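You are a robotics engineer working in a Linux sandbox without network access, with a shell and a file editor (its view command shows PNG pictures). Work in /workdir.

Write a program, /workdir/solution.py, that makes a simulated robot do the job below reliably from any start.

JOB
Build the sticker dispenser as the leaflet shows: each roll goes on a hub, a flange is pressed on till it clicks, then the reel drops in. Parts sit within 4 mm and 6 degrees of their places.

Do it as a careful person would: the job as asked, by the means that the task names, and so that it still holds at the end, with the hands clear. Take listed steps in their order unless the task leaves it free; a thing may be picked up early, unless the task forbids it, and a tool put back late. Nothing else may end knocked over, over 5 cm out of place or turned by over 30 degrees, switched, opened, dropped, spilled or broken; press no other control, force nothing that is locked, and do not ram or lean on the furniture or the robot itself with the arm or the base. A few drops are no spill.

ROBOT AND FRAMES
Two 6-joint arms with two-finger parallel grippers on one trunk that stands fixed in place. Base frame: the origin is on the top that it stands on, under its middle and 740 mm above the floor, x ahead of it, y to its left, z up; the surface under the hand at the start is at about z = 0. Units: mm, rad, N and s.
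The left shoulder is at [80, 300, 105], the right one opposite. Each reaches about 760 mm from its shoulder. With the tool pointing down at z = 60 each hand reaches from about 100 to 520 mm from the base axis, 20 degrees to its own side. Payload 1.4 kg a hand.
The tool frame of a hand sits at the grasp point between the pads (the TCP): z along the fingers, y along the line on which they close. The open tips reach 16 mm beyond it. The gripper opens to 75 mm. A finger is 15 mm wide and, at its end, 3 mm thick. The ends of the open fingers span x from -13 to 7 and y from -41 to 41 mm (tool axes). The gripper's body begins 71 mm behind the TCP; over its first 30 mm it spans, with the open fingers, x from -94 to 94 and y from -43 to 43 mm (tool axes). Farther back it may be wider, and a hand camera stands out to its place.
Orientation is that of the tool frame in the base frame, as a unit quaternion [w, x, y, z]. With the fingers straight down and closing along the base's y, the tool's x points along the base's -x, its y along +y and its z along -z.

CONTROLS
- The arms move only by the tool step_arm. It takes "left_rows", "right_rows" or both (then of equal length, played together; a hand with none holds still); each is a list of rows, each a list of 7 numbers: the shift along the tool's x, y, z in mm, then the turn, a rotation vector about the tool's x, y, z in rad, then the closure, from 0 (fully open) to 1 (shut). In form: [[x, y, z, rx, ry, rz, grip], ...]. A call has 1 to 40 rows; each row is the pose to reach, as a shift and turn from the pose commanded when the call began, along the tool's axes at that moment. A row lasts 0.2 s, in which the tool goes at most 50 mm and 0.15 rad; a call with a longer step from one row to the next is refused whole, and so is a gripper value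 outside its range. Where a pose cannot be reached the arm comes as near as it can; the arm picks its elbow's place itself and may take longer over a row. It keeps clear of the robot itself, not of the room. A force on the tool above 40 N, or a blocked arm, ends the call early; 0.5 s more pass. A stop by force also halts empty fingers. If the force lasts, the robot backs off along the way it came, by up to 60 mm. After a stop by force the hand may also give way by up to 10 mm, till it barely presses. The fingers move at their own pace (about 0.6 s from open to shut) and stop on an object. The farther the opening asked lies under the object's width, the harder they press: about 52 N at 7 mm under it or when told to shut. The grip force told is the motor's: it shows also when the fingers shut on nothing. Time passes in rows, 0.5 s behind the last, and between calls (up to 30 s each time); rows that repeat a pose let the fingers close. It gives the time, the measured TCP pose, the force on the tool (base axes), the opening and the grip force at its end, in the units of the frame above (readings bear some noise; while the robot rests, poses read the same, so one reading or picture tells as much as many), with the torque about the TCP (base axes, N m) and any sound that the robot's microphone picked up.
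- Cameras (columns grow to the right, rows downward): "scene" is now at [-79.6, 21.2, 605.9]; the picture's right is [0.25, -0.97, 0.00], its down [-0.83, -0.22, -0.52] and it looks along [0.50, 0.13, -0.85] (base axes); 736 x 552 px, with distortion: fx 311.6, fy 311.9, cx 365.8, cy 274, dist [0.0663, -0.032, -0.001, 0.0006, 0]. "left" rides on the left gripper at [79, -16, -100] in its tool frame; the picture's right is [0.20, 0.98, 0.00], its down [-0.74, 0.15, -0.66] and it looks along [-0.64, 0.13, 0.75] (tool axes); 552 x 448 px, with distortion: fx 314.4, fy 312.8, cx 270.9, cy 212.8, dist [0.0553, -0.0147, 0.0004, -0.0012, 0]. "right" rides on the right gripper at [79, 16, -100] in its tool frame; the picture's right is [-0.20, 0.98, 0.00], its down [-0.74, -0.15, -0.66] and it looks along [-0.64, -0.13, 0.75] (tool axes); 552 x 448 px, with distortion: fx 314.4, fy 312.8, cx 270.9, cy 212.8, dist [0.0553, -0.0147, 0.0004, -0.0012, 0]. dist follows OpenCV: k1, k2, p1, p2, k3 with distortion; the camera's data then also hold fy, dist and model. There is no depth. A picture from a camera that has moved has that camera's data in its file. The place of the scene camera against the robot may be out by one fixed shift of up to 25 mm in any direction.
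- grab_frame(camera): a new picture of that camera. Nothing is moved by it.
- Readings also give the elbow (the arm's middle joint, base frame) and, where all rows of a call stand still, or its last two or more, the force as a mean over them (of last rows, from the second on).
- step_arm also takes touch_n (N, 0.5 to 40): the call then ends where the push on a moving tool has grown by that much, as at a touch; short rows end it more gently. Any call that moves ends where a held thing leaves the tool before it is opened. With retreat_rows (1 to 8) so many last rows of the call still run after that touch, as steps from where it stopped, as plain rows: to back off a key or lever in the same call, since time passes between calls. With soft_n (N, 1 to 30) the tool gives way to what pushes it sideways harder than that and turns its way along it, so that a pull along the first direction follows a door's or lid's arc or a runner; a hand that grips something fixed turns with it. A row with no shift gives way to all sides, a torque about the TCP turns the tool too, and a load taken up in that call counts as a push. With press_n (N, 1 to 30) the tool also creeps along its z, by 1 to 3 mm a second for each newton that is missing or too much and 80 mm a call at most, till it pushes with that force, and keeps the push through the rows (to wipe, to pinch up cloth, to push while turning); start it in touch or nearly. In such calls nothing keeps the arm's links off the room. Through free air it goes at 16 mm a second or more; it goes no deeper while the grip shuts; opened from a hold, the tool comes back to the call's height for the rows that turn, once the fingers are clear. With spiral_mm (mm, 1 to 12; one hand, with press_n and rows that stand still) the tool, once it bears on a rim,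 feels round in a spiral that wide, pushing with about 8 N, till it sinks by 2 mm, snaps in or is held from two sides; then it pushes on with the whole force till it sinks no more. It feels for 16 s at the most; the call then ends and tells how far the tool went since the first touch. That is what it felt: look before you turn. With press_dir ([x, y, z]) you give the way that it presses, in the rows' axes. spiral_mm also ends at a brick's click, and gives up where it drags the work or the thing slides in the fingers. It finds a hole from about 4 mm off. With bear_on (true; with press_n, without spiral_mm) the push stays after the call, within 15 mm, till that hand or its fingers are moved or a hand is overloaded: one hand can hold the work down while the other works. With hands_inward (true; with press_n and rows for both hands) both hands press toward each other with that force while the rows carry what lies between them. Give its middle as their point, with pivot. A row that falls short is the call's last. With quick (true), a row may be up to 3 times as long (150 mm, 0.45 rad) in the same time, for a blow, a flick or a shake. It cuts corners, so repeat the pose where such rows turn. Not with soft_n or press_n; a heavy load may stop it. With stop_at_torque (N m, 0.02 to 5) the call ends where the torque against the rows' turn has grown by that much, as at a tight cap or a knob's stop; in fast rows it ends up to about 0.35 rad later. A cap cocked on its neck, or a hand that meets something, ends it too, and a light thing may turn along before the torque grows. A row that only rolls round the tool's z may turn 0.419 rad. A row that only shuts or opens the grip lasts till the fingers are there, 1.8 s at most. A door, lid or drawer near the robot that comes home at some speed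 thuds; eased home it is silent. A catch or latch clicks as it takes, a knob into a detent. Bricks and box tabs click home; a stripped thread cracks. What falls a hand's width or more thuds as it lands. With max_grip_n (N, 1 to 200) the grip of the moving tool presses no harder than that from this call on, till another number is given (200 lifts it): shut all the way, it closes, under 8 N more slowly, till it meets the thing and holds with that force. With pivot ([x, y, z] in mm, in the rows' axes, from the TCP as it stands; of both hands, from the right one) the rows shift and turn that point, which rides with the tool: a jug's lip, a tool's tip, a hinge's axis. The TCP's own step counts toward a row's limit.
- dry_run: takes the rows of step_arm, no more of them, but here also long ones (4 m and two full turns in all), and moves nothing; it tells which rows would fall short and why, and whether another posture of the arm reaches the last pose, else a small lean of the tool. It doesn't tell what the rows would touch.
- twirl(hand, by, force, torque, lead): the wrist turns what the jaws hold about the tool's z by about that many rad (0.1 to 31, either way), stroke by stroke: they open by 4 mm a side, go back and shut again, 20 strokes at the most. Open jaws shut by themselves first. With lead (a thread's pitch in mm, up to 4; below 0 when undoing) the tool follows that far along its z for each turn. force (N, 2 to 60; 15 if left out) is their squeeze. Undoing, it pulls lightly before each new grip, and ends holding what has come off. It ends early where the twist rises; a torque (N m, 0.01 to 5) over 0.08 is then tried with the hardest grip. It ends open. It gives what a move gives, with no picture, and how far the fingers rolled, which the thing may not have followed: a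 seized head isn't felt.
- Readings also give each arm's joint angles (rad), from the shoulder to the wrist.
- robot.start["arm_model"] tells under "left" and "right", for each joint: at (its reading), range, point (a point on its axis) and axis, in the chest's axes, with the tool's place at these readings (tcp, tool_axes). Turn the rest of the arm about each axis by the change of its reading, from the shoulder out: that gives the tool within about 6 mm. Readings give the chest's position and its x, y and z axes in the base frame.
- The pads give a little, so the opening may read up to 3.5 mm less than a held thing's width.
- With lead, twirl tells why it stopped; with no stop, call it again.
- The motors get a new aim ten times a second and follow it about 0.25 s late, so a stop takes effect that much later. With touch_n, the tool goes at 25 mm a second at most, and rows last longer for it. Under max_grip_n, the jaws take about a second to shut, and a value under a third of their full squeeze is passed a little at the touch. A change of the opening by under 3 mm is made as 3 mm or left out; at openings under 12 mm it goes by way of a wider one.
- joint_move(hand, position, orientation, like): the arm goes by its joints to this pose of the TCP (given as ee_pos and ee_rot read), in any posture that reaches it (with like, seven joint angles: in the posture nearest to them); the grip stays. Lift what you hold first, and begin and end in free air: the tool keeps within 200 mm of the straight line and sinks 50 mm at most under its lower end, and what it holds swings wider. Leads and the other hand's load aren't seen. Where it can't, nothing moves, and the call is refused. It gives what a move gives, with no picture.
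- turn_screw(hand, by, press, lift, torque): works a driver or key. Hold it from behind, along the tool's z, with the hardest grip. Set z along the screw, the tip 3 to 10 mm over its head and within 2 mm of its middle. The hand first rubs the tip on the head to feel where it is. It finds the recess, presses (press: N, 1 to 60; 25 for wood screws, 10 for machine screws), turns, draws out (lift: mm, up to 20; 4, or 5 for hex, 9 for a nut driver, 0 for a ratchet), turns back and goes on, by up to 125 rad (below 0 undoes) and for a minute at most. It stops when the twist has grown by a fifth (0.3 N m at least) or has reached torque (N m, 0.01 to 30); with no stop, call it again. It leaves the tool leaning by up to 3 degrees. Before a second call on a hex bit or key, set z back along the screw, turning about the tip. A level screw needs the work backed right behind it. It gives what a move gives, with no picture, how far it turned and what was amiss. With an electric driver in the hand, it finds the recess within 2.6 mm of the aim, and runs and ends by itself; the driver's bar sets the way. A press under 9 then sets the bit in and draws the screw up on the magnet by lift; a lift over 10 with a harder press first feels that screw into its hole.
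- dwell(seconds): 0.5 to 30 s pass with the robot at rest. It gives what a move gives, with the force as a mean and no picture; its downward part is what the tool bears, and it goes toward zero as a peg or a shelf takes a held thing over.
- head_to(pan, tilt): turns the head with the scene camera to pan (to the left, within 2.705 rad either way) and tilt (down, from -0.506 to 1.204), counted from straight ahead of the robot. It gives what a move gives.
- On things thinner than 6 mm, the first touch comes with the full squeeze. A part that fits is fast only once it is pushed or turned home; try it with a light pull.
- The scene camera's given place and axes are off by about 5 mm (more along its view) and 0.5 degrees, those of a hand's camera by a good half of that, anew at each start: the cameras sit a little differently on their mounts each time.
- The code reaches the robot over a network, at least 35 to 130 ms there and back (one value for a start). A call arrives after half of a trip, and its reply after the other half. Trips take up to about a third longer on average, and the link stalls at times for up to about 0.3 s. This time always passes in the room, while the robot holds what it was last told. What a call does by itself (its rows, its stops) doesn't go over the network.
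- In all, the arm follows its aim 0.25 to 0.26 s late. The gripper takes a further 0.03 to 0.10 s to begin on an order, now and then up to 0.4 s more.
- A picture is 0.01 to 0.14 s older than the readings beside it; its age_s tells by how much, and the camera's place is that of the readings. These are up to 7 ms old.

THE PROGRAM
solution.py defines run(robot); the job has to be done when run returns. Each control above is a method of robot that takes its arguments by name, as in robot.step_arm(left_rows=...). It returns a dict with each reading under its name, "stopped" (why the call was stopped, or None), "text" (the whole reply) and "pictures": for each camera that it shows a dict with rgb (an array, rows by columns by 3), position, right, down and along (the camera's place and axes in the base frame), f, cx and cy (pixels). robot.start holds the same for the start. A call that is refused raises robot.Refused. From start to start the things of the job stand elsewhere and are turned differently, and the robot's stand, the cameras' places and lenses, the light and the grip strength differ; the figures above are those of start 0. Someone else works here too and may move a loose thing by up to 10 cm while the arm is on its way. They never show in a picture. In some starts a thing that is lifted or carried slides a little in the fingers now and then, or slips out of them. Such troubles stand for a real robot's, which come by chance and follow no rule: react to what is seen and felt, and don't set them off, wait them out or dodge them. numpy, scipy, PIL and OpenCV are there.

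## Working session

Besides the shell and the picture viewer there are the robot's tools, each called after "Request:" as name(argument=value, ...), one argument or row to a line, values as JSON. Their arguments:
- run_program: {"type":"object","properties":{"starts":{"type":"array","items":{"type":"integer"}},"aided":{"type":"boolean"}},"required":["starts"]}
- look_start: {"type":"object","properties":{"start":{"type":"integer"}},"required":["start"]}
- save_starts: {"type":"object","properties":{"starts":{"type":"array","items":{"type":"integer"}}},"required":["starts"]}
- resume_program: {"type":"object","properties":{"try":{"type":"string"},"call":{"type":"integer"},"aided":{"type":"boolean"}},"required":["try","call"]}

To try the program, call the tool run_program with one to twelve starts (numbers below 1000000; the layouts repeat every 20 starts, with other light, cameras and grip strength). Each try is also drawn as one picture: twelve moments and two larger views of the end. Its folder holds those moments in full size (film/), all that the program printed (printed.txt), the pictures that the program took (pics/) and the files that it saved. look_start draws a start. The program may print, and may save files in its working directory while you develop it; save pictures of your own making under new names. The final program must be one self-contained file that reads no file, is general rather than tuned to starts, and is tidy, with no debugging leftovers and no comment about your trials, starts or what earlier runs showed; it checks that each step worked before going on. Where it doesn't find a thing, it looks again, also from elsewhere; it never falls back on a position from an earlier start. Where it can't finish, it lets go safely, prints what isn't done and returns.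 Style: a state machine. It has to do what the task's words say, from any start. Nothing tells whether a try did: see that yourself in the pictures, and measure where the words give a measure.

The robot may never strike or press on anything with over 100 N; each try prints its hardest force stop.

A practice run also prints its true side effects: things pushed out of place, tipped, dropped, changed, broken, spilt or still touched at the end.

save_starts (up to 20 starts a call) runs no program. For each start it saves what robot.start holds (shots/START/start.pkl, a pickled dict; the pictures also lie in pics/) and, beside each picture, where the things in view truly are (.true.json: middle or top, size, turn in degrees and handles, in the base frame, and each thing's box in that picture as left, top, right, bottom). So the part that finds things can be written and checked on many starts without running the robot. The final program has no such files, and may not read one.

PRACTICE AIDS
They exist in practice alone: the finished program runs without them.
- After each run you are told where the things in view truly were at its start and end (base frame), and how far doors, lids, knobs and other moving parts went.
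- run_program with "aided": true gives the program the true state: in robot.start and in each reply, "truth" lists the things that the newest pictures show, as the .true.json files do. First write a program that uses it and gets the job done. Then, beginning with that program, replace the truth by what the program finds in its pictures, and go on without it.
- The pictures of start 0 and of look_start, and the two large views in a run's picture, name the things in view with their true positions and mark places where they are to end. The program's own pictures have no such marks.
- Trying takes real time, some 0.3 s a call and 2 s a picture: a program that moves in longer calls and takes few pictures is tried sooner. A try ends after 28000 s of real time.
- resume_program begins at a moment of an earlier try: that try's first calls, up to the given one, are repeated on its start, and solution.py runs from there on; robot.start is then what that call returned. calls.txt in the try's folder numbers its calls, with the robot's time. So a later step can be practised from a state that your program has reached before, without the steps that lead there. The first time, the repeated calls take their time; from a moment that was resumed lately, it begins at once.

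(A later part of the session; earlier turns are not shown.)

View /workdir/pics/a.png

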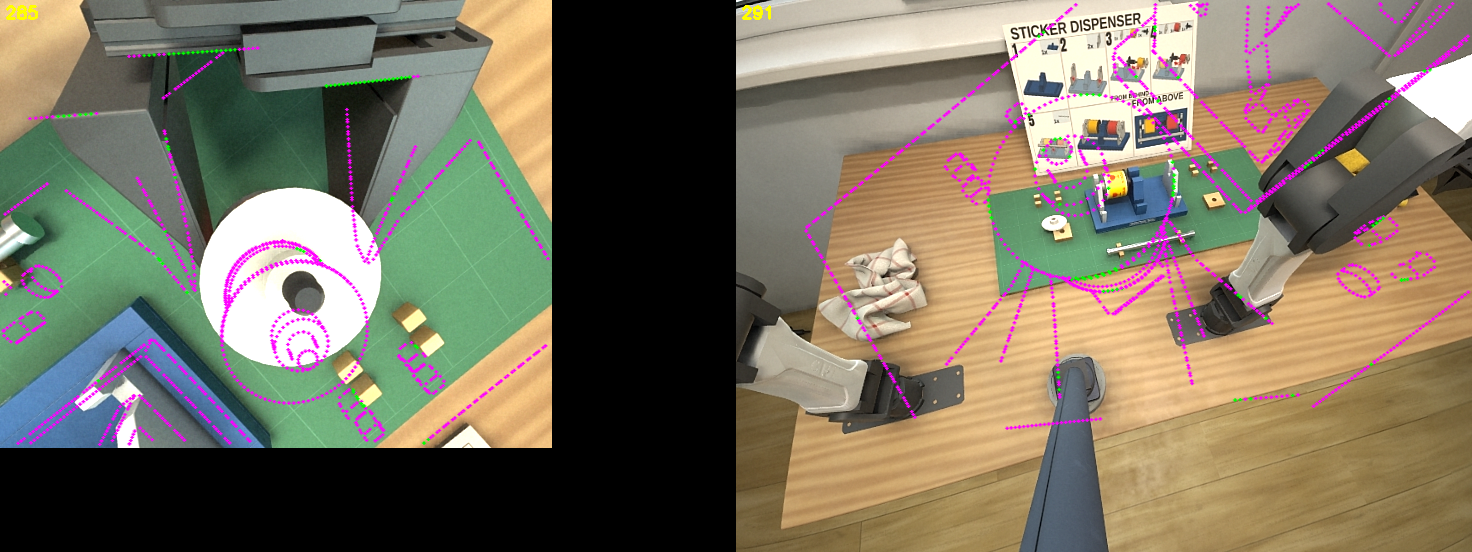

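```bash
cd /workdir; ls; wc -l src/*; ls runs | tail -5; cat dev/build.py
```

```text
dev
final_v1.py
pics
runs
shots
solution.py
src
src_before_tidy
start0
truth.txt
    12 src/00_head.py
   255 src/10_geometry.py
    65 src/20_parts.py
    58 src/25_gripper.py
   350 src/30_vision.py
    83 src/35_kinematics.py
   318 src/40_room.py
   217 src/45_arm.py
   330 src/50_planner.py
    93 src/55_seats.py
   152 src/60_eyes.py
   268 src/70_hands.py
   170 src/75_plans.py
   302 src/80_job.py
  2673 total
055_start300016
055_start300017
055_start300018
055_start300019
055_start300020
"""build.py [final | RESUME.pkl]: concatenates src/ into solution.py"""
import glob,sys,re,os
final=sys.argv[1:]==['final']
parts=[open(f).read().rstrip('\n') for f in sorted(glob.glob('/workdir/src/[0-9]*.py'))]
s=parts[0]+'\n\n'+'\n\n\n'.join(parts[1:])+'\n'
if final: s=''.join(l for l in s.splitlines(True) if not l.rstrip().endswith('#D'))
else: s+='HOOK = %r\n'%(open(sys.argv[2]).read() if sys.argv[2:] else '')+'RESUME = %r\n'%(os.path.abspath(sys.argv[1]) if sys.argv[1:] and sys.argv[1]!='-' else None)+open('/workdir/dev/debug.py').read()
open('/workdir/solution.py','w').write(s); compile(s,'solution.py','exec'); print(len(s.splitlines()),'lines')
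```

```bash
cd /workdir; python3 dev/build.py final; cp solution.py final_v2.py; sed -n 1,420p solution.py
```

```text
2676 lines
"""Builds the sticker dispenser."""
from collections import Counter, defaultdict
from copy import copy
from functools import cached_property, lru_cache
from itertools import combinations, product

import cv2
import numpy as np
from scipy.linalg import block_diag
from scipy.spatial import ConvexHull
from scipy.spatial.transform import Rotation

# ---------------------------------------------------------------- poses

EX, EY, EZ = np.eye(3)
DEG = np.pi / 180


def turn(vector):
    return cv2.Rodrigues(np.asarray(vector, float))[0]


def turn_vector(R):
    return Rotation.from_matrix(R).as_rotvec()


def unit(v):
    v = np.asarray(v, float)
    return v / np.maximum(np.linalg.norm(v, axis=-1, keepdims=True), 1e-12)


def pose(p=(0, 0, 0), R=np.eye(3)):
    T = np.eye(4)
    T[:3, :3], T[:3, 3] = R, p
    return T


def yawed(p, yaw):
    return pose(p, turn(EZ * yaw))


def inverse(T):
    return pose(-T[:3, :3].T @ T[:3, 3], T[:3, :3].T)


def carry(T, points):
    return np.asarray(points, float) @ T[:3, :3].T + T[:3, 3]


def shifted(T, shift):
    return pose(T[:3, 3] + shift, T[:3, :3])


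def nudged(T, twist, pivot):
    """T after a shift and a turn (six numbers, outer axes) about a pivot."""
    R = turn(twist[3:])
    return pose(R @ (T[:3, 3] - pivot) + pivot + twist[:3], R @ T[:3, :3])


def twist_to(A, B, pivot):
    """The twist for which nudged(A, twist, pivot) is B."""
    D = B @ inverse(A)
    return np.r_[carry(D, pivot) - pivot, turn_vector(D[:3, :3])]


def swing(a, b):
    """The shortest rotation from direction a to direction b."""
    axis = np.cross(a, b)
    if np.linalg.norm(axis) < 1e-9:
        axis = np.cross(a, EX if abs(a[0]) < 0.9 else EY)
    return turn(unit(axis) * angle(a, b))


def angle(a, b):
    return np.arccos(np.clip(unit(a) @ unit(b), -1, 1))


def spread(mm, degrees, axes=np.eye(3)):
    """Covariance of a twist from its standard deviations along and about the given axes."""
    sd = np.r_[np.broadcast_to(mm, 3), np.broadcast_to(degrees, 3) * DEG]
    A = np.kron(np.eye(2), axes)
    return A @ np.diag(sd ** 2) @ A.T


# ---------------------------------------------------------------- solids

GREEN, WOOD, BLUE, BLACK, WHITE, YELLOW, RED, STEEL, ANY = range(9)


class Shape:
    """A union of convex hulls and of drums about z, with the sharp edges that a camera sees."""

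    def __init__(self):
        self.hulls, self.drums, self.lines, self.rings = [], [], [], []

    def hull(self, corners, colour, outline=False):
        corners = np.asarray(corners, float)
        hull = ConvexHull(corners)
        planes = np.unique(hull.equations.round(5), axis=0)
        self.hulls.append((planes, colour, corners))
        if outline:
            on = np.abs(corners @ planes[:, :3].T + planes[:, 3]) < 0.01
            for i, j in combinations(range(len(corners)), 2):
                normals = planes[on[i] & on[j], :3]
                if len(normals) > 1 and (normals @ normals.T).min() < 0.95:
                    self.lines.append((corners[i], corners[j]))
        return self

    def box(self, xs, ys, zs, colour, outline=True):
        return self.hull(list(product(xs, ys, zs)), colour, outline)

    def plate(self, profile, half, colour):
        """A wall across x whose top follows a profile of (y, z); it stands on the profile's ends."""
        floor = profile[0][1]
        for (y0, z0), (y1, z1) in zip(profile, profile[1:]):
            if y1 - y0 > 0.01:
                side = [(y0, floor), (y0, z0), (y1, z1), (y1, floor)]
                self.hull([(x, y, z) for x in (-half, half) for y, z in side], colour)
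        for a, b in zip(profile, profile[1:] + profile[:1]):
            self.lines += [((x, *a), (x, *b)) for x in (-half, half)] + [((-half, *a), (half, *a))]
        return self

    def drum(self, radius, z0, z1, colour, ends=None, rims=True):
        self.drums.append((radius, z0, z1, colour, colour if ends is None else ends))
        if rims:
            self.ring(radius, z0).ring(radius, z1)
        return self

    def ring(self, radius, z, x=0.0, y=0.0):
        self.rings.append((x, y, z, radius))
        return self

    def done(self, step=2.0):
        points, tangents = [], []
        for a, b in np.array(self.lines, float):
            length = np.linalg.norm(b - a)
            count = max(1, int((length - 1.5) / step))
            points.append(a + np.outer((np.arange(count) + 1) / (count + 1), b - a))
            tangents.append(np.tile((b - a) / length, (count, 1)))
        for x, y, z, r in self.rings:
            a = np.linspace(0, 2 * np.pi, max(16, int(2 * np.pi * r / step)), endpoint=False)
            points.append(np.c_[x + r * np.cos(a), y + r * np.sin(a), z + 0 * a])
            tangents.append(np.c_[-np.sin(a), np.cos(a), 0 * a])
        self.points, self.tangents = np.vstack(points or [[EX]]), np.vstack(tangents or [[EY]])
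        self.step = step
        faces = max([len(h[0]) for h in self.hulls], default=0)
        self.planes = np.array([np.pad(h[0], ((0, faces - len(h[0])), (0, 0)), 'edge') for h in self.hulls])
        self.colours = np.array([h[1] for h in self.hulls], int)
        corners = [h[2] for h in self.hulls] + [[(-d[0], -d[0], d[1]), (d[0], d[0], d[2])] for d in self.drums]
        self.lo, self.hi = np.vstack(corners).min(0), np.vstack(corners).max(0)
        self.middle, self.radius = (self.lo + self.hi) / 2, np.linalg.norm(self.hi - self.lo) / 2
        return self

    def edges(self, eye, longest=np.inf):
        """Points and tangents on the sharp edges and on the drums' outlines as seen from eye."""
        points, tangents = [self.points], [self.tangents]
        away, bearing = np.hypot(*eye[:2]), np.arctan2(eye[1], eye[0])
        for r, z0, z1, *_ in self.drums:
            if away > r + 1 and 4 < z1 - z0 < longest:
                z = np.arange(z0 + 1.5, z1 - 1.4, self.step * 0.75)
                for a in bearing + np.array([-1, 1]) * np.arccos(r / away):
                    points.append(np.c_[r * np.cos(a) + 0 * z, r * np.sin(a) + 0 * z, z])
                    tangents.append(np.tile(EZ, (len(z), 1)))
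        return np.vstack(points), np.vstack(tangents)

    def cast(self, eye, rays, shrink=0.0):
        """How far each unit ray from eye goes till it meets the shape, and the colour met."""
        far, colour = np.full(len(rays), np.inf), np.full(len(rays), ANY)
        to = self.middle - eye
        near = np.flatnonzero(to @ to - (rays @ to) ** 2 < self.radius ** 2)
        rays = rays[near]

        def take(t, shade):
            better = t < far[near]
            far[near[better]], colour[near[better]] = t[better], shade[better]

        if len(near) and self.hulls:
            slope = np.tensordot(rays, self.planes[..., :3], (1, 2)) + 1e-12
            t = -(self.planes[..., :3] @ eye + self.planes[..., 3] + shrink) / slope
            enter, leave = np.where(slope < 0, t, -np.inf).max(2), np.where(slope > 0, t, np.inf).min(2)
            enter[(enter > leave) | (enter < 0)] = np.inf
            take(enter.min(1), self.colours[enter.argmin(1)])
        a, b = (rays[:, :2] ** 2).sum(1) + 1e-12, rays[:, :2] @ eye[:2]
        for r, z0, z1, side, ends in self.drums if len(near) else ():
            square = b * b - a * (eye[:2] @ eye[:2] - (r - shrink) ** 2)
            root = np.sqrt(np.maximum(square, 0))
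            caps = np.sort((np.array([[z0 + shrink], [z1 - shrink]]) - eye[2]) / (rays[:, 2] + 1e-12), axis=0)
            enter, leave = np.maximum((-b - root) / a, caps[0]), np.minimum((-b + root) / a, caps[1])
            hit = (square > 0) & (enter < leave) & (enter > 0)
            take(np.where(hit, enter, np.inf), np.where(enter == caps[0], ends, side))
        return far, colour

    def distance(self, points):
        """A lower bound of each point's distance from the shape, negative inside."""
        d = np.full(len(points), np.inf)
        if self.hulls:
            d = (np.tensordot(self.planes[..., :3], points, (2, 1)) + self.planes[..., 3:]).max(1).min(0)
        out = np.hypot(points[:, 0], points[:, 1])
        for r, z0, z1, *_ in self.drums:
            a, b = out - r, np.maximum(z0 - points[:, 2], points[:, 2] - z1)
            d = np.minimum(d, np.where((a > 0) & (b > 0), np.hypot(a, b), np.maximum(a, b)))
        return d

    def lowest(self, up):
        """The least height of the shape along a unit direction."""
        level = np.hypot(up[0], up[1])
        return min([(h[2] @ up).min() for h in self.hulls]
                   + [min(z0 * up[2], z1 * up[2]) - r * level for r, z0, z1, *_ in self.drums])


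class Body:
    """A shape at a pose in the room, or in the tool frame of the hand that holds it.

    cov is the covariance of its pose. A level body stands flat, a snug one sits in a holder, and
    an inspected one has been seen from near by. Its riders are seated on it and move with it.
    score tells how well it matched the picture by which it was placed.
    """

    def __init__(self, kind, T, cov=None, shape=None):
        self.kind, self.shape, self.T, self.cov = kind, shape or SHAPES[kind], T, cov
        self.held = self.level = self.snug = self.inspected = False
        self.riders, self.score = [], 0.0

    @property
    def centre(self):
        return carry(self.T, self.shape.middle)

    @property
    def axis(self):
        return self.T[:3, 2]

    @property
    def group(self):
        return [self] + [body for rider in self.riders for body in rider.group]

    def move(self, T):
        change, self.T = T @ inverse(self.T), T
        for body in self.group[1:]:
            body.T = change @ body.T

    def edges(self, eye):
        """The bar's shaft mirrors what is around it, so in a holder it is known by its collars alone."""
        return self.shape.edges(eye, 100 if self.snug else np.inf)

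    def leeway(self, mm, degrees):
        """The covariance of a small move; a part that stands level stays so."""
        if self.held:
            return spread((mm, 0.1 * mm, mm), (0.15 * degrees, degrees, 0.15 * degrees))
        if self.level:
            return spread((mm, mm, 0.05 * mm), (0.05 * degrees, 0.05 * degrees, degrees))
        return spread(mm, degrees)

    def twin(self, T=None):
        """A copy, riders and all, for trying out another pose."""
        twin = Body(self.kind, self.T, self.cov, self.shape)
        twin.held, twin.level, twin.snug = self.held, self.level, self.snug
        twin.riders = [rider.twin() for rider in self.riders]
        if T is not None:
            twin.move(T)
        return twin

    def lowest(self):
        return min(body.T[2, 3] + body.shape.lowest(body.T[2, :3]) for body in self.group)


def members(bodies):
    return [member for body in bodies for member in body.group]


# ---------------------------------------------------------------- the parts

BOARD_TOP, BOARD_HALF = 9.0, np.array([140.0, 340.0])
BLOCKS, BLOCK_TOP = [(-20, -185), (-20, 185)], 12.0
STANDS = [(85, -200), (85, 200)]
BAR_REST = (-100.5, 0, 14)
PROFILE = [(-45, 0), (-45, 46), (-39.5, 46), (-36.6, 41), (-36.6, 27.5), (-23.4, 27.5), (-23.4, 41), (-13.2, 55),
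           (-4, 79), (8.5, 79), (12.4, 71), (12.4, 53.6), (23.6, 53.6), (23.6, 71), (27.5, 79), (39, 79),
           (45, 73), (45, 0)]
SLOT, SLOT_FLOOR, PLATE = 87.0, 6.0, 20.0
ROLL_SEAT, FLANGE_SEAT, HUB_LENGTH = 22.0, 66.0, 88.0


def board_shape():
    shape = Shape().box((-140, 140), (-340, 340), (-BOARD_TOP, -0.5), GREEN)
    for (x, y), (u, v) in zip(BLOCKS, STANDS):
        shape.box((x - 20, x + 20), (y - 20, y + 20), (0, BLOCK_TOP), WOOD).ring(5.5, BLOCK_TOP, x, y)
        for a, b in product((-1, 1), (-25, 25)):
            shape.box((u + a * 5.8, u + a * 14.6), (v + b - 6, v + b + 6), (0, 13.2), WOOD)
    for a, y in product((-1, 1), (-70, 70)):
        shape.box((-100.1 + a * 7.2, -100.1 + a * 15.8), (y - 4.9, y + 4.9), (0, 13.8), WOOD)
        shape.box((-100.1, -100.1 + a * 7.2), (y - 4.9, y + 4.9), (0, 8), WOOD, False)
    return shape.done()


def base_shape():
    """Along x from slot to slot, with the reels' notches towards +y."""
    shape = Shape().plate([(y, z + SLOT_FLOOR if z else PLATE) for y, z in PROFILE], 11.9, BLUE)
    shape.lines += Shape().box((-110, 110), (-60, 60), (2, PLATE), BLUE).lines
    for s in (-1, 1):
        rim = [(s * (SLOT + a * 6.55), b * 45.5, PLATE) for a, b in ((-1, -1), (1, -1), (1, 1), (-1, 1))]
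        shape.lines += zip(rim, rim[1:] + rim[:1])
        shape.box((s * (SLOT + 6.5), s * 110), (-60, 60), (0, PLATE), BLUE, False)
        shape.box((-110, 110), (s * 45.5, s * 60), (0, PLATE), BLUE, False)
    shape.box((6.5 - SLOT, SLOT - 6.5), (-60, 60), (0, PLATE), BLUE, False)
    return shape.box((-110, 110), (-60, 60), (0, SLOT_FLOOR), BLUE, False).done()


def hub_shape():
    shape = Shape().drum(4.8, 0, 10, BLACK).drum(9.9, 10, 19, BLACK).drum(28.9, 19, ROLL_SEAT, BLACK)
    shape.drum(11.85, ROLL_SEAT, 63, BLACK).drum(9.5, 63, FLANGE_SEAT, BLACK, rims=False).ring(9.5, FLANGE_SEAT)
    shape.drum(4.85, FLANGE_SEAT, HUB_LENGTH - 1.6, BLACK, rims=False)
    return shape.drum(3.3, HUB_LENGTH - 3, HUB_LENGTH, BLACK, rims=False).ring(3.3, HUB_LENGTH).done()


def leaflet_shape():
    """A sheet that leans back from its foot, which runs along y."""
    corners = [(x + t, y, z) for x, z in ((0, 4), (150, 261)) for y in (-210, 210) for t in (0, 3)]
    shape = Shape().hull(corners, WHITE)
    rim = [corners[k] for k in (0, 2, 6, 4)]
    shape.lines += zip(rim, rim[1:] + rim[:1])
    return shape.done(4.0)


def roll_shape(colour):
    return Shape().drum(27.2, 0, 42, colour, WHITE).ring(12.7, 0).ring(12.7, 42).done()


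SHAPES = {
    'board': board_shape(), 'base': base_shape(), 'cheek': Shape().plate(PROFILE, 4.85, WHITE).done(),
    'hub': hub_shape(), 'yellow': roll_shape(YELLOW), 'red': roll_shape(RED),
    'flange': Shape().drum(29.1, 0, 3, WHITE).drum(10, 3, 12, WHITE).ring(5.15, 0).ring(5.15, 12).done(),
    'bar': Shape().drum(5.5, -95, 95, STEEL, rims=False).drum(8, -100, -95, STEEL).drum(8, 95, 100, STEEL).done(),
    'leaflet': leaflet_shape(),
}


# ---------------------------------------------------------------- the gripper

SIDE = {'left': 1.0, 'right': -1.0}
OPEN = 75.0
TIP = 15.5


@lru_cache(maxsize=64)
def gripper_shape(hand, gap):
    """Fingers and rail in the tool frame. The finger on the camera's side has a long bracket."""
    shape, near = Shape(), -SIDE[hand]
    for s in (1, -1):
        def at(*points):
            return [(x, s * (y + gap / 2), z) for x, y, z in points]
        tip, nail, knuckle, root = at((5.3, 0, TIP), (5.3, 2.75, TIP), (5.5, 7.55, -11.8), (5.7, 20.7, -43.5))
        pad, heel, corner, back = at((5.4, 0, 1.7), (5.7, 2.8, -45), (-5.7, 0, TIP), (-18.15, 0, 1.7))
        rear = at((-46.5, 1.95, -29.6))[0]
        shape.lines += [(tip, nail), (nail, knuckle), (knuckle, root), (tip, pad), (pad, heel),
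                        (tip, corner), (corner, back), (back, rear)]
        shape.hull([tip, nail, knuckle, pad, corner, back] + at((-5.7, 2.75, TIP), (-30, 7.5, -11.8)), BLACK)
        shape.hull([knuckle, root, pad, heel, back] + at((-30, 7.5, -11.8), (-56, 2.6, -40), (-56, 20, -43.5)), BLACK)
        shape.hull(at(*product((5.7, -66), (3, 21), [-43.5]), *product((5.7, -94), (3, 21), (-53, -61.9))), BLACK)
        if s == near:
            shape.lines.append(at((5.7, 4, -61.9), (5.7, 19, -61.9)))
            shape.hull(at(*product((-40, -88), (-36, 22), (-63.5, -71))), BLACK)
        else:
            shape.lines.append(at((5.7, -28, -63.5), (5.7, -3, -63.5)))
            shape.hull(at(*product((5.7, -40), (-36, 22), (-63.5, -71))), BLACK)
    if gap > 60:
        shape.lines.append(((-1.9, near * 4, -70), (-1.9, near * 34, -70)))
    return shape.box((-88, -1.9), (-45, 45), (-92, -70.1), BLACK, False).done(1.0)


def gripper_body(hand, gap):
    body = Body('gripper', np.eye(4), shape=gripper_shape(hand, round(gap * 2) / 2))
    body.held = True
    return body


@lru_cache(maxsize=64)
def hand_cloud(hand, gap):
    """Points (tool frame) that stand for the hand, and how far each is to stay from things."""
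    points = []
    for s, z in product((1, -1), (TIP, 12, 8, 4, 0, -4, -8, -13, -19, -26, -35, -44, -54, -62)):
        back = np.interp(z, (-54, -44, -29.6, TIP), (-91.5, -70, -46.5, -5.7))
        outer = np.interp(z, (-62, -43.5, -11.8, TIP), (21, 21, 7.5, 2.75))
        for x in np.linspace(5.5, back, 3 + int((5.5 - back) / 12)):
            for y in (np.interp(z, (-45, 1.7), (2.8, 0)), outer):
                points.append((x, s * (gap / 2 + y), z, np.interp(z, (-60, -10), (3, 0))))
    for x, y in product(np.linspace(-86, 2, 8), np.linspace(-42, 42, 7)):
        points.append((x, y, -69, 8))
    for x, y in product((-86, 2), np.linspace(-42, 42, 7)):
        points.append((x, y, -86, 9))
    side = -SIDE[hand]
    points += [(-44, 0, -115, 38), (-44, 0, -145, 38), (-44, 0, -180, 46),
               (85, 16 * side, -108, 29), (55, 10 * side, -125, 22), (20, 5 * side, -125, 22)]
    points = np.array(points, float)
    return points[:, :3], points[:, 3]


# ---------------------------------------------------------------- pictures

# Per colour: log R/G, log B/G and log brightness against the board's green; means, then spreads.
TINTS = np.array([[0, 0, 0, .07, .06, .45], [.59, -.07, .35, .08, .09, .45], [.05, .56, 0, .16, .1, .6],
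                  [.36, .24, -.6, .07, .07, .38], [.38, .21, .5, .07, .06, .38],
                  [.65, -1.4, -.3, .2, .5, .4], [1.4, .03, -.3, .33, .12, .5]], np.float32)


class View:
    """One picture with its camera. T is the camera's pose in the room, mount its pose on the tool."""

    def __init__(self, picture):
        self.rgb = np.asarray(picture['rgb'])
        self.image = cv2.GaussianBlur(self.rgb.astype(np.float32), (0, 0), 0.7)
        self.size = np.array(self.rgb.shape[1::-1])
        self.focal = np.array([picture['f'], picture.get('fy', picture['f'])], float)
        self.middle = np.array([picture['cx'], picture['cy']], float)
        self.lens = np.array(picture.get('dist', np.zeros(5)), float)
        axes = Rotation.from_matrix(np.c_[picture['right'], picture['down'], picture['along']]).as_matrix()
        self.T, self.cov, self.mount = pose(picture['position'], axes), None, np.eye(4)
        self.hidden, self.load = np.zeros(self.rgb.shape[:2], np.uint8), []

    @property
    def centre(self):
```

```bash
cd /workdir; cat src/45_arm.py src/70_hands.py
```

```text
# ---------------------------------------------------------------- the arms

class Trouble(Exception):
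    """A step did not work. The state machine looks at the room again and goes on from there."""


class Arm:
    """One arm: its readings, what the pictures have taught about its errors, and its moves.

    error holds six joint offsets, a shift of the whole arm, a shift of the camera on the tool,
    and a twist that stands for play and flex and fades as the arm moves on. mishaps counts against
    grasps that have gone wrong, blind_spots against camera places that did not show a part as expected.
    """

    FLEETING = np.r_[0.6, 0.6, 0.6, np.full(3, 0.2 * DEG)] ** 2
    DOUBT = np.r_[np.full(6, 0.8 * DEG), 2, 2, 2, np.zeros(9)] ** 2
    LAG = np.array([0.25, 0.42, 0.45, 0.38, 0.25, 0.25]) * DEG
    STIFFNESS = np.array([80, 90, 90, 15, 12, 12]) * 1e3

    def __init__(self, robot, name):
        self.robot, self.name, self.side = robot, name, SIDE[name]
        self.error, self.cov, self.q, self.heard = np.zeros(18), np.zeros((18, 18)), None, set()
        self.read(robot.start)
        self.aim, self.anchored, self.sag, self.closure = self.q, False, np.zeros(6), 0.0
        self.load, self.grasp, self.width = None, None, 0.0
        self.mishaps, self.blind_spots = Counter(), []
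        self.given = inverse(skeleton(self.side, self.q)[1]) @ View(robot.start['pictures'][name]).T
        self.mount, self.mounts = self.given, []
        # The joints' offsets turn the hand by degrees, but in the middle of its range shift it little.
        usual = joint_angles(self.side, tilted((390, 300 * self.side, 90), 0, 0))
        mix = np.eye(18)
        mix[6:9, :6] = -self.sensitivity(usual, np.eye(4))[:3, :6]
        sizes = np.r_[np.array([1, 1, 1.2, 2.6, 2.2, 2.8]) * DEG, 10, 10, 5, 3.5, 2, 4, np.sqrt(self.FLEETING)]
        self.cov = mix @ np.diag(sizes ** 2) @ mix.T

    def read(self, reply):
        q = np.array(reply[self.name + '_joint angles'])[[0, 1, 3, 4, 5, 6]]
        if self.q is not None and abs(q - self.q).max() > 0.002:
            keep = np.r_[np.ones(12), np.full(6, 0.9 * np.exp(-abs(q - self.q).max() / 0.2))]
            self.error *= keep
            self.cov = self.cov * np.outer(keep, keep) + np.diag((1 - keep ** 2) * np.r_[np.zeros(12), self.FLEETING])
        self.q, self.gap, self.reply = q, reply[self.name + '_finger_gap'], reply
        self.force = np.array(reply[self.name + '_force'])  #D
        self.heard.update(sound for sound in ('snap', 'click', 'pop') if sound in reply.get('text', ''))

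    @property
    def clicked(self):
        return bool(self.heard & {'snap', 'click'})

    def carrier(self, q, error):
        """The pose that a tool would have on which the camera sat as given."""
        T = skeleton(self.side, q + error[:6])[1] @ pose(error[9:12])
        return nudged(T, error[12:] + np.r_[error[6:9], 0, 0, 0], T[:3, 3])

    def sensitivity(self, q, mount):
        """The twist of a thing on the tool for each error."""
        T = self.carrier(q, self.error) @ mount
        twists = [twist_to(T, self.carrier(q, self.error + 1e-4 * e) @ mount, T[:3, 3]) for e in np.eye(18)]
        return np.array(twists).T * 1e4

    def pose_at(self, q):
        return self.carrier(q, self.error) @ self.given @ inverse(self.mount)

    @property
    def T(self):
        """Where the tool truly is."""
        return self.pose_at(self.q)

    def joints(self, T):
        """The readings at which the tool is truly at T (any number of poses)."""
        T = T @ self.mount @ inverse(self.given)
        T[..., :3, :3] = turn(-self.error[15:]) @ T[..., :3, :3]
        T[..., :3, 3] -= self.error[6:9] + self.error[12:15] + T[..., :3, :3] @ self.error[9:12]
        return joint_angles(self.side, T) - self.error[:6]

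    def camera_cov(self):
        H = self.sensitivity(self.q, self.given)
        return H @ self.cov @ H.T

    def picture(self):
        """A picture from this hand, placed by the readings."""
        view = View(self.robot.grab_frame(camera=self.name)['pictures'][self.name])
        gripper = gripper_body(self.name, self.gap)
        if self.gap > 70 and len(self.mounts) < 9:
            self.find_fingers(view, gripper)
        view.T, view.mount, view.cov = self.T @ self.mount, self.mount, self.camera_cov()
        for _, _, corners in gripper.shape.hulls:
            view.hide(carry(inverse(self.mount), corners))
        view.load = [gripper] + [self.load] * bool(self.load)
        return view

    def find_fingers(self, view, gripper):
        """Learns from the fingers' edges how the camera sits on the tool."""
        view.mount, gripper.cov = self.given, spread((3.5, 2, 4), 0.3)
        match = fit(view, gripper, [], reach=(5, 3, 2))
        if match.edges > 0.35:
            self.mounts.append(twist_to(np.eye(4), match.T, gripper.centre))
            self.mount = inverse(nudged(np.eye(4), np.median(self.mounts, 0), gripper.centre)) @ self.given

    def learn(self, before, view, cov):
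        """Takes in that the camera was found at view.T, with this covariance, rather than at before."""
        gain = self.cov @ self.sensitivity(self.q, self.given).T @ np.linalg.inv(view.cov)
        self.error += gain @ twist_to(before, view.T, before[:3, 3])
        self.cov = self.cov - gain @ (view.cov - cov) @ gain.T
        self.cov = (self.cov + self.cov.T) / 2 + np.diag(np.r_[np.full(6, 0.01 * DEG), np.full(12, 0.0)] ** 2)

    # -------- moves

    def anchor(self):
        """Gives the arm a command in absolute terms, from which later rows are counted."""
        q = np.clip(self.q, LOW + 0.02, HIGH - 0.02)
        T = skeleton(self.side, q)[1]
        try:
            self.read(self.robot.joint_move(hand=self.name, position=T[:3, 3].tolist(), like=np.insert(q, 2, 0).tolist(),
                                            orientation=np.roll(Rotation.from_matrix(T[:3, :3]).as_quat(), 1).tolist()))
            self.anchored = True
        except self.robot.Refused:
            self.anchored = False
        self.aim = q

    def play(self, path, **options):
        """Commands joint angles, a row for each. Returns why the arm was stopped, or None."""
        for k in range(0, len(path), 40):
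            back = inverse(skeleton(self.side, self.aim)[1])
            steps = [back @ skeleton(self.side, q)[1] for q in path[k:k + 40]]
            rows = [[*T[:3, 3].tolist(), *turn_vector(T[:3, :3]).tolist(), self.closure] for T in steps]
            self.read(self.robot.step_arm(**{self.name + '_rows': rows}, **options))
            self.aim = path[k:k + 40][-1]
            if self.reply['stopped'] or 'out of reach' in self.reply['text']:
                self.aim, self.anchored, self.sag = self.q, False, np.zeros(6)
            if self.reply['stopped']:
                return self.reply['stopped']
        return None

    def drive(self, corners, pace=30.0, **options):
        """Goes through joint angles in rows of pace mm, leading each joint by its friction's lag."""
        path, last, moved = [], self.aim, corners[0] - self.q
        lead = self.LAG * (np.tanh(moved / (0.12 * DEG)) + np.tanh(moved / (1.5 * DEG))) / 2
        self.sag = self.sag * np.exp(-abs(corners[-1] - self.q).max() / 0.5)
        for before, q in zip(corners[:1] + corners, corners):
            lead = np.clip(lead + 0.6 * (q - before), -self.LAG, self.LAG)
            path += self.rows(last, q + lead + self.sag, pace)
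            last = path[-1]
        return self.play(path, **options)

    def rows(self, start, end, pace):
        count = 2 + int(span(self.side, start, end) / pace)
        return list(np.clip(np.linspace(start, end, count)[1:], LOW + 0.003, HIGH - 0.003))

    def line(self, goal, start=None):
        """Joint angles along the straight way of the tool to a pose."""
        start = self.T if start is None else start
        twist = twist_to(start, goal, start[:3, 3])
        count = 1 + int(np.linalg.norm(twist[:3]) / 6 + np.linalg.norm(twist[3:]) / 0.06)
        path = self.joints(np.array([nudged(start, twist * (k + 1) / count, start[:3, 3]) for k in range(count)]))
        if slack(path).min() < min(slack(self.q), 0) - 0.03:
            raise Trouble('a move is out of reach')
        return list(path)

    def glide(self, goal, pace=10.0, **options):
        return self.drive(self.line(goal), pace, **options)

    def retreat(self, goal):
        """Goes to a pose near by or, if that is out of reach, rises by the shoulder."""
        try:
            self.glide(goal, 6)
        except Trouble:
            self.drive([self.q - SHOULDER * 0.1], 6)

    def push(self, goal, point, force):
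        """Aims so far beyond a pose that a point on the tool pushes there with a force."""
        q = self.joints(goal)
        give = self.sensitivity(q, pose(point))[:3, :6].T @ force / self.STIFFNESS
        return self.play(self.rows(self.aim, q + give + self.sag, 4))

    def lean_against(self, goal, gain):
        """Learns from what is left of the way to a pose how far the joints sag."""
        self.sag = np.clip(self.sag + gain * np.nan_to_num(self.joints(goal) - self.q), -1.5 * DEG, 1.5 * DEG)

    def miss(self, goal, point):
        """The shift of a point on the tool (given in its frame) and the turn that are left to a pose."""
        return twist_to(self.T, goal, carry(self.T, point))

    def settle(self, goal, point, within=1.0, tries=4):
        """Corrects by the readings till a point on the tool is where it belongs."""
        for _ in range(tries):
            if np.linalg.norm(self.miss(goal, point) * [1, 1, 0.8, 30, 30, 30]) < within:
                return
            if self.glide(goal) or np.linalg.norm(self.miss(goal, point)[:3]) > 9:
                raise Trouble('the %s hand does not get to its place' % self.name)
            self.lean_against(goal, 0.3)

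    def lower_load(self):
        """Goes straight down, as far as the arm reaches, till the load touches something."""
        drop = self.load.twin(self.T @ self.load.T).lowest() + 5
        path = self.joints(np.array([shifted(self.T, -EZ * down) for down in np.arange(0, max(drop, 1), 5)]))
        self.play(self.rows(self.aim, self.q, 10) + [q for q in path if slack(q) > 0], touch_n=12)

    def forget_load(self):
        """Returns the load, with its pose given in the room again."""
        part, self.load = self.load, None
        part.move(self.T @ part.T)
        for body in part.group:
            body.held = False
        part.cov, part.inspected = spread(1.5, 2), False
        return part

    def set_gap(self, gap, **options):
        self.closure = float(np.clip(1 - gap / OPEN, 0, 1))
        return self.play([self.aim] * 2, **options)


def span(side, a, b):
    """The length of the way between two sets of joint angles; turns count by what a row allows."""
    poses = [skeleton(side, a + (b - a) * f)[1] for f in np.linspace(0, 1, 2 + int(abs(b - a).max() / 0.25))]
    steps = np.array([twist_to(A, B, A[:3, 3]) for A, B in zip(poses, poses[1:])])
    return max(np.linalg.norm(steps[:, :3], axis=1).max(), 310 * np.linalg.norm(steps[:, 3:], axis=1).max()) * len(steps)
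# ---------------------------------------------------------------- taking and leaving parts

GENTLE, FIRM = 25, 200
PADS = 7 * EZ
# Where a part is aimed, in turn: mm along and across the camera's line of sight from its seat's middle.
AIMS = [(-0.4, 0), (-1.7, 0), (0.9, 0), (-0.4, 1.3), (-0.4, -1.3), (-3, 0), (2.2, 0)]


class Hands:
    """The moves by which an arm takes a part and leaves it elsewhere."""

    def __init__(self, room, eyes, arms):
        self.room, self.eyes, self.arms = room, eyes, arms
        self.in_vain = defaultdict(list)

    def obstacles(self, *without):
        return [body for body in members(self.room.bodies) if body not in members(without)]

    def source(self, part, T=None):
        """The station at which a part is taken; it is lifted till it is free of what is around it."""
        twin, others = part.twin(T), self.obstacles(part)
        points = surface([twin])
        free = (rise for rise in (24, 32, 44, 60, 76) if distance(others, points + EZ * rise, 10).min() > 7)
        return Station(self.room, part, twin.T, next(free, 32), others, taking=True)

    def target(self, part, seat):
        """The station at which a part is left on a seat."""
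        T, rise = shifted(seat.T, EZ * seat.fall), seat.depth + 12 - seat.fall
        way = np.vstack([surface([part.twin(T)]) + EZ * up for up in np.linspace(0, rise, 4)])
        blocked = distance(self.obstacles(part, seat.holder, self.room.board), way, 3).min() < 1
        return Station(self.room, part, T, rise, self.obstacles(part), taking=False, blocked=blocked)

    def moved(self, arm, stopped):
        """Raises Trouble if the last move lost the load or was stopped."""
        if arm.load and arm.gap < arm.width - 4:
            raise Trouble('the load has slipped in the fingers')
        if stopped:
            raise Trouble('the %s arm was stopped: %s' % (arm.name, stopped))

    def way(self, arm, start, goal):
        """Joint angles that lead from start to goal, if need be by way of the parking place; or None."""
        corners = route(self.room, arm, start, goal, self.obstacles() + self.room.posts)
        if corners is None and start is not PARKED and goal is not PARKED:
            halves = self.way(arm, start, PARKED), self.way(arm, PARKED, goal)
            corners = None if None in halves else halves[0] + halves[1]
        return corners

    def travel(self, arm, q):
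        """Moves an arm through free air, with the other one out of the way."""
        for other in self.arms:
            if other is not arm and q is not PARKED:
                self.park(other)
        corners = self.way(arm, arm.q, q)
        if corners is None:
            raise Trouble('there is no free way for the %s arm' % arm.name)
        note('travel', arm.name, len(corners))  #D
        self.moved(arm, corners and arm.drive(corners, 28 if arm.load else 40))
        if not arm.anchored:
            arm.anchor()
        if np.linalg.norm(arm.miss(arm.pose_at(q), PADS)[:3]) > 30:
            raise Trouble('the %s arm is held back' % arm.name)

    def park(self, arm):
        if abs(arm.q - PARKED).max() > 0.1:
            self.travel(arm, PARKED)

    def get_clear(self, arm):
        """Opens an empty hand that is among the parts and draws it back."""
        if arm.T[2, 3] < 130:
            arm.set_gap(min(max(arm.gap + 9, (1 - arm.closure) * OPEN), OPEN), max_grip_n=FIRM)
            arm.retreat(arm.T @ pose((0, 0, -25)))

    def back_off(self, arm):
        """Raises a laden hand that is among the parts, and looks how the load sits in it."""
        arm.width = arm.gap
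        if arm.load.twin(arm.T @ arm.load.T).lowest() < 110:
            arm.retreat(shifted(arm.T, EZ * 25))
        self.eyes.look(arm)

    def look_at(self, marks, arms, own=(), used=()):
        """Looks at some points from above with the hand that sees them best. Returns the camera's place."""
        views = [(*viewpoint(self.room, arm, np.atleast_2d(marks), own, used), arm) for arm in arms]
        q, _, arm = min(views, key=lambda entry: entry[1])
        if q is not None:
            arm.closure = arm.closure if arm.load else 0.0
            self.travel(arm, q)
            self.eyes.look(arm)
        return (arm.T @ arm.mount)[:3, 3]

    def inspect(self, part, arms):
        """Looks at a part, from elsewhere than the times when that did not settle where it is.

        A part that no look bears out counts as missing.
        """
        marks = carry(part.T, part.shape.points[::len(part.shape.points) // 25])
        used = self.in_vain[part] + [(arm.T @ arm.mount)[:3, 3] for arm in arms]
        self.in_vain[part].append(self.look_at(marks, arms, [part], used))
        if part.inspected or len(self.in_vain[part]) > 3:
            del self.in_vain[part]
            if not part.inspected and part in self.room.placed:
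                self.room.mirages.append(part.twin())
                self.room.lose(part)

    # -------- taking

    def approach(self, leg, part):
        """Brings the open fingers round a part. Returns False if it is not as the leg was planned for."""
        arm, planned = leg.arm, part.T
        relative = inverse(planned) @ leg.take.T
        arm.closure = 1 - leg.take.opening / OPEN
        self.travel(arm, arm.joints(leg.take.hover))
        for back in (Stance.BACK, 22, 22):
            seen = part in self.eyes.look(arm)
            change = twist_to(planned, part.T, part.centre)
            if not seen or np.linalg.norm(change[:3]) > 5 or np.linalg.norm(change[3:]) > 8 * DEG:
                part.inspected = seen
                return False
            goal = part.T @ relative
            miss = arm.miss(goal @ pose((0, 0, -back)), EZ * TIP)
            note('take miss', back, miss[:3], miss[3:] / DEG)  #D
            if np.linalg.norm(miss[:3] @ goal[:3, :2]) < 2.5:
                break
            self.moved(arm, arm.glide(goal @ pose((0, 0, -22))))
        self.moved(arm, arm.glide(goal @ pose((0, 0, -5)), 7) or arm.glide(goal, 2))
        arm.settle(goal, PADS, within=1.3, tries=3)
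        note('at grasp', arm.miss(goal, PADS)[:3])  #D
        arm.grasp = leg.grasp.as_held(inverse(relative))
        return True

    def grip(self, arm, part):
        """Shuts the fingers and hands the part over from the room's model to the arm."""
        arm.set_gap(0, max_grip_n=GENTLE if arm.grasp.width > 50 else FIRM)
        note('gap', arm.gap, arm.grasp.width, arm.reply[arm.name + '_grip_force'])  #D
        if not -5 < arm.gap - arm.grasp.width < 3:
            part.inspected = False
            if arm.gap < 1.2:
                self.room.lose(part)
            raise Trouble('the part was not gripped')
        slide = twist_to(arm.grasp.T, inverse(arm.T) @ part.T, PADS) * [1, 0, 1, 0, 1, 0]
        part.move(nudged(arm.grasp.T, slide, PADS))
        for body in part.group:
            body.held, body.level, body.snug, body.cov = True, False, False, spread(0.6, 0.7)
        part.cov = spread((1.2, 0.4, 1.2), (0.8, 3, 0.8))
        self.room.placed.remove(part)
        arm.load, arm.width, arm.heard = part, arm.gap, set()

    def lift(self, arm, rise):
        self.moved(arm, arm.glide(shifted(arm.T, EZ * rise), 6))
        return self.eyes.look(arm)

    def slide(self, nudge):
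        """Pushes a part along with the shut fingers, unless it is no longer where the push was planned for."""
        arm, part, planned, way = nudge.arm, nudge.part, nudge.part.centre, unit(nudge.shift)
        arm.set_gap(0, max_grip_n=GENTLE)
        self.travel(arm, arm.joints(shifted(nudge.start, EZ * Nudge.RISE)))
        self.eyes.look(arm)
        if self.room.is_sure_of(part) and np.linalg.norm(part.centre - planned) < 4:
            part.inspected = False
            self.moved(arm, arm.glide(shifted(nudge.start, EZ * 5), 6) or arm.glide(nudge.start, 2))
            arm.glide(shifted(nudge.start, nudge.shift + way * Nudge.RUN_UP), 5, touch_n=20)
            gone = max((arm.T - nudge.start)[:3, 3] @ way - Nudge.RUN_UP, 0)
            part.move(self.room.resting(part, part.T[:3, :3], part.centre + way * gone).T)
            part.level, part.cov = False, spread(5, 5)
            self.moved(arm, arm.glide(shifted(arm.T, EZ * Nudge.RISE - way * 4), 6))
        self.park(arm)

    # -------- leaving

    def goal(self, arm, seat, up):
        """The tool's pose at which the load is so far above its seat."""
        T = seat.nearest(arm.load, arm.T @ arm.load.T)
        return shifted(T, seat.holder.axis * up) @ inverse(arm.load.T)

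    def height(self, arm, seat):
        """How far the load's tip is above its seat."""
        return -arm.miss(self.goal(arm, seat, 0), carry(arm.load.T, seat.tip))[:3] @ seat.holder.axis

    def stance(self, arm, seat):
        """The stance in which the load, as it is held now, is left on a seat."""
        return self.target(arm.load, seat).stance(arm, arm.grasp.as_held(arm.load.T))

    def bring(self, arm, seat, stance):
        """Carries the load to above its seat. Returns False if things there are not as planned for."""
        over = arm.joints(shifted(stance.T, EZ * (seat.depth + 12 - seat.fall)))
        self.travel(arm, over - SHOULDER * 0.08)
        self.eyes.look(arm)
        if not self.room.is_sure_of(seat.holder):
            return False
        T = seat.nearest(arm.load, stance.T @ arm.load.T)
        change = twist_to(stance.T, shifted(T, EZ * seat.fall) @ inverse(arm.load.T), stance.T[:3, 3])
        note('bring', change[:3], change[3:] / DEG)  #D
        if np.linalg.norm(change[:3]) > 6 or np.linalg.norm(change[3:]) > 8 * DEG:
            return False
        self.moved(arm, arm.glide(shifted(T, EZ * (seat.depth + 7)) @ inverse(arm.load.T), 10))
        self.eyes.look(arm)
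        return True

    def align(self, arm, seat, aside):
        """Holds the load just above the mouth of its seat, correcting by pictures till it is in line."""
        for _ in range(4):
            tip, goal = carry(arm.load.T, seat.tip), shifted(self.goal(arm, seat, seat.depth + 3), aside)
            arm.settle(goal, tip, within=seat.play + 0.6, tries=3)
            before = arm.miss(goal, tip)  #D
            self.moved(arm, None)
            self.eyes.look(arm)
            if not self.room.is_sure_of(seat.holder):
                raise Trouble('the %s is no longer where it was' % seat.holder.kind)
            miss = arm.miss(shifted(self.goal(arm, seat, seat.depth + 3), aside), tip)
            note('align', before[:3], '->', miss[:3], miss[3:] / DEG)  #D
            if np.linalg.norm(miss * [1, 1, 0.3, 20, 20, 20]) < seat.play + 0.8:
                break

    def insert(self, arm, seat):
        """Lowers the load into its seat. Returns whether it went in.

        Where it catches on the mouth, it is lifted and aimed anew: against the drift of the last
        descent or, if that ended where it was meant to, at the next spot around the seat's middle.
        """
        sight = unit((arm.T @ arm.mount)[:3, 2] * [1, 1, 0])
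        spots = [along * sight + across * np.cross(EZ, sight) for along, across in AIMS]
        inside, drift = max(seat.depth - 6, seat.fall), np.zeros(3)
        for _ in range(13):
            self.align(arm, seat, spots[0] - drift)
            self.moved(arm, arm.glide(shifted(self.goal(arm, seat, inside), spots[0] - drift), 1.5))
            self.eyes.look(arm)
            off = -arm.miss(shifted(self.goal(arm, seat, 0), spots[0]), carry(arm.load.T, seat.tip))[:3] * [1, 1, 0]
            note('entered', _, self.height(arm, seat), 'of', seat.depth, arm.force, 'spot', spots[0], 'off', off)  #D
            if self.height(arm, seat) < inside + 3 or not seat.depth:
                break
            self.moved(arm, arm.glide(self.goal(arm, seat, seat.depth + 4), 5))
            drift = np.clip(drift + 0.5 * off, -2, 2)
            if np.linalg.norm(off) < 0.9:
                spots.append(spots.pop(0))
        else:
            return False
        if inside > seat.fall:
            self.moved(arm, arm.glide(self.goal(arm, seat, seat.fall - 0.5), 4))
            note('seated', self.height(arm, seat), arm.force)  #D
        return True

    def move_over_free_place(self, arm):
        """Takes a load that may hang anyhow to above the nearest free place that is in reach."""
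        arm.width, here = arm.gap, arm.T[:3, 3]
        for spot in sorted(free_spots(self.room, arm.load), key=lambda spot: np.linalg.norm(spot - here)):
            above, below = (arm.joints(pose((*spot[:2], z), arm.T[:3, :3])) for z in (max(here[2], 150), 70))
            if awkwardness(above) + awkwardness(below) < np.inf:
                self.moved(arm, arm.glide(shifted(arm.T, EZ * max(150 - here[2], 0)), 6))
                return self.travel(arm, above)

    def press(self, arm, seat):
        """Pushes the load home, harder and harder, till it clicks or, in a seat with no catch, is down."""
        point = carry(arm.load.T, seat.tip)
        for force in (9, 16, 21, 25, 28, 31, 34, 37, 40) if seat.catch else (7, 13) if seat.depth else (3,):
            goal = self.goal(arm, seat, self.height(arm, seat))
            arm.lean_against(goal, 0.5)
            stopped = arm.push(goal, point, -force * seat.holder.axis)
            miss = arm.miss(goal, point)  #D
            note('press', force, stopped, self.height(arm, seat), arm.force, miss[:3], miss[3:] / DEG)  #D
            if stopped or (arm.clicked if seat.catch else self.height(arm, seat) < 0.5):
                break
        arm.sag = np.zeros(6)
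        arm.glide(self.goal(arm, seat, 0 if seat.catch else -1), 5)

    def let_go(self, arm):
        """Opens the fingers and draws them back. The load goes back into the room's model."""
        self.room.placed.append(arm.forget_load())
        arm.set_gap(min(arm.grasp.width + 9, OPEN), max_grip_n=FIRM)
        self.moved(arm, arm.glide(arm.T @ pose((0, 0, -Stance.BACK)), 7))
```

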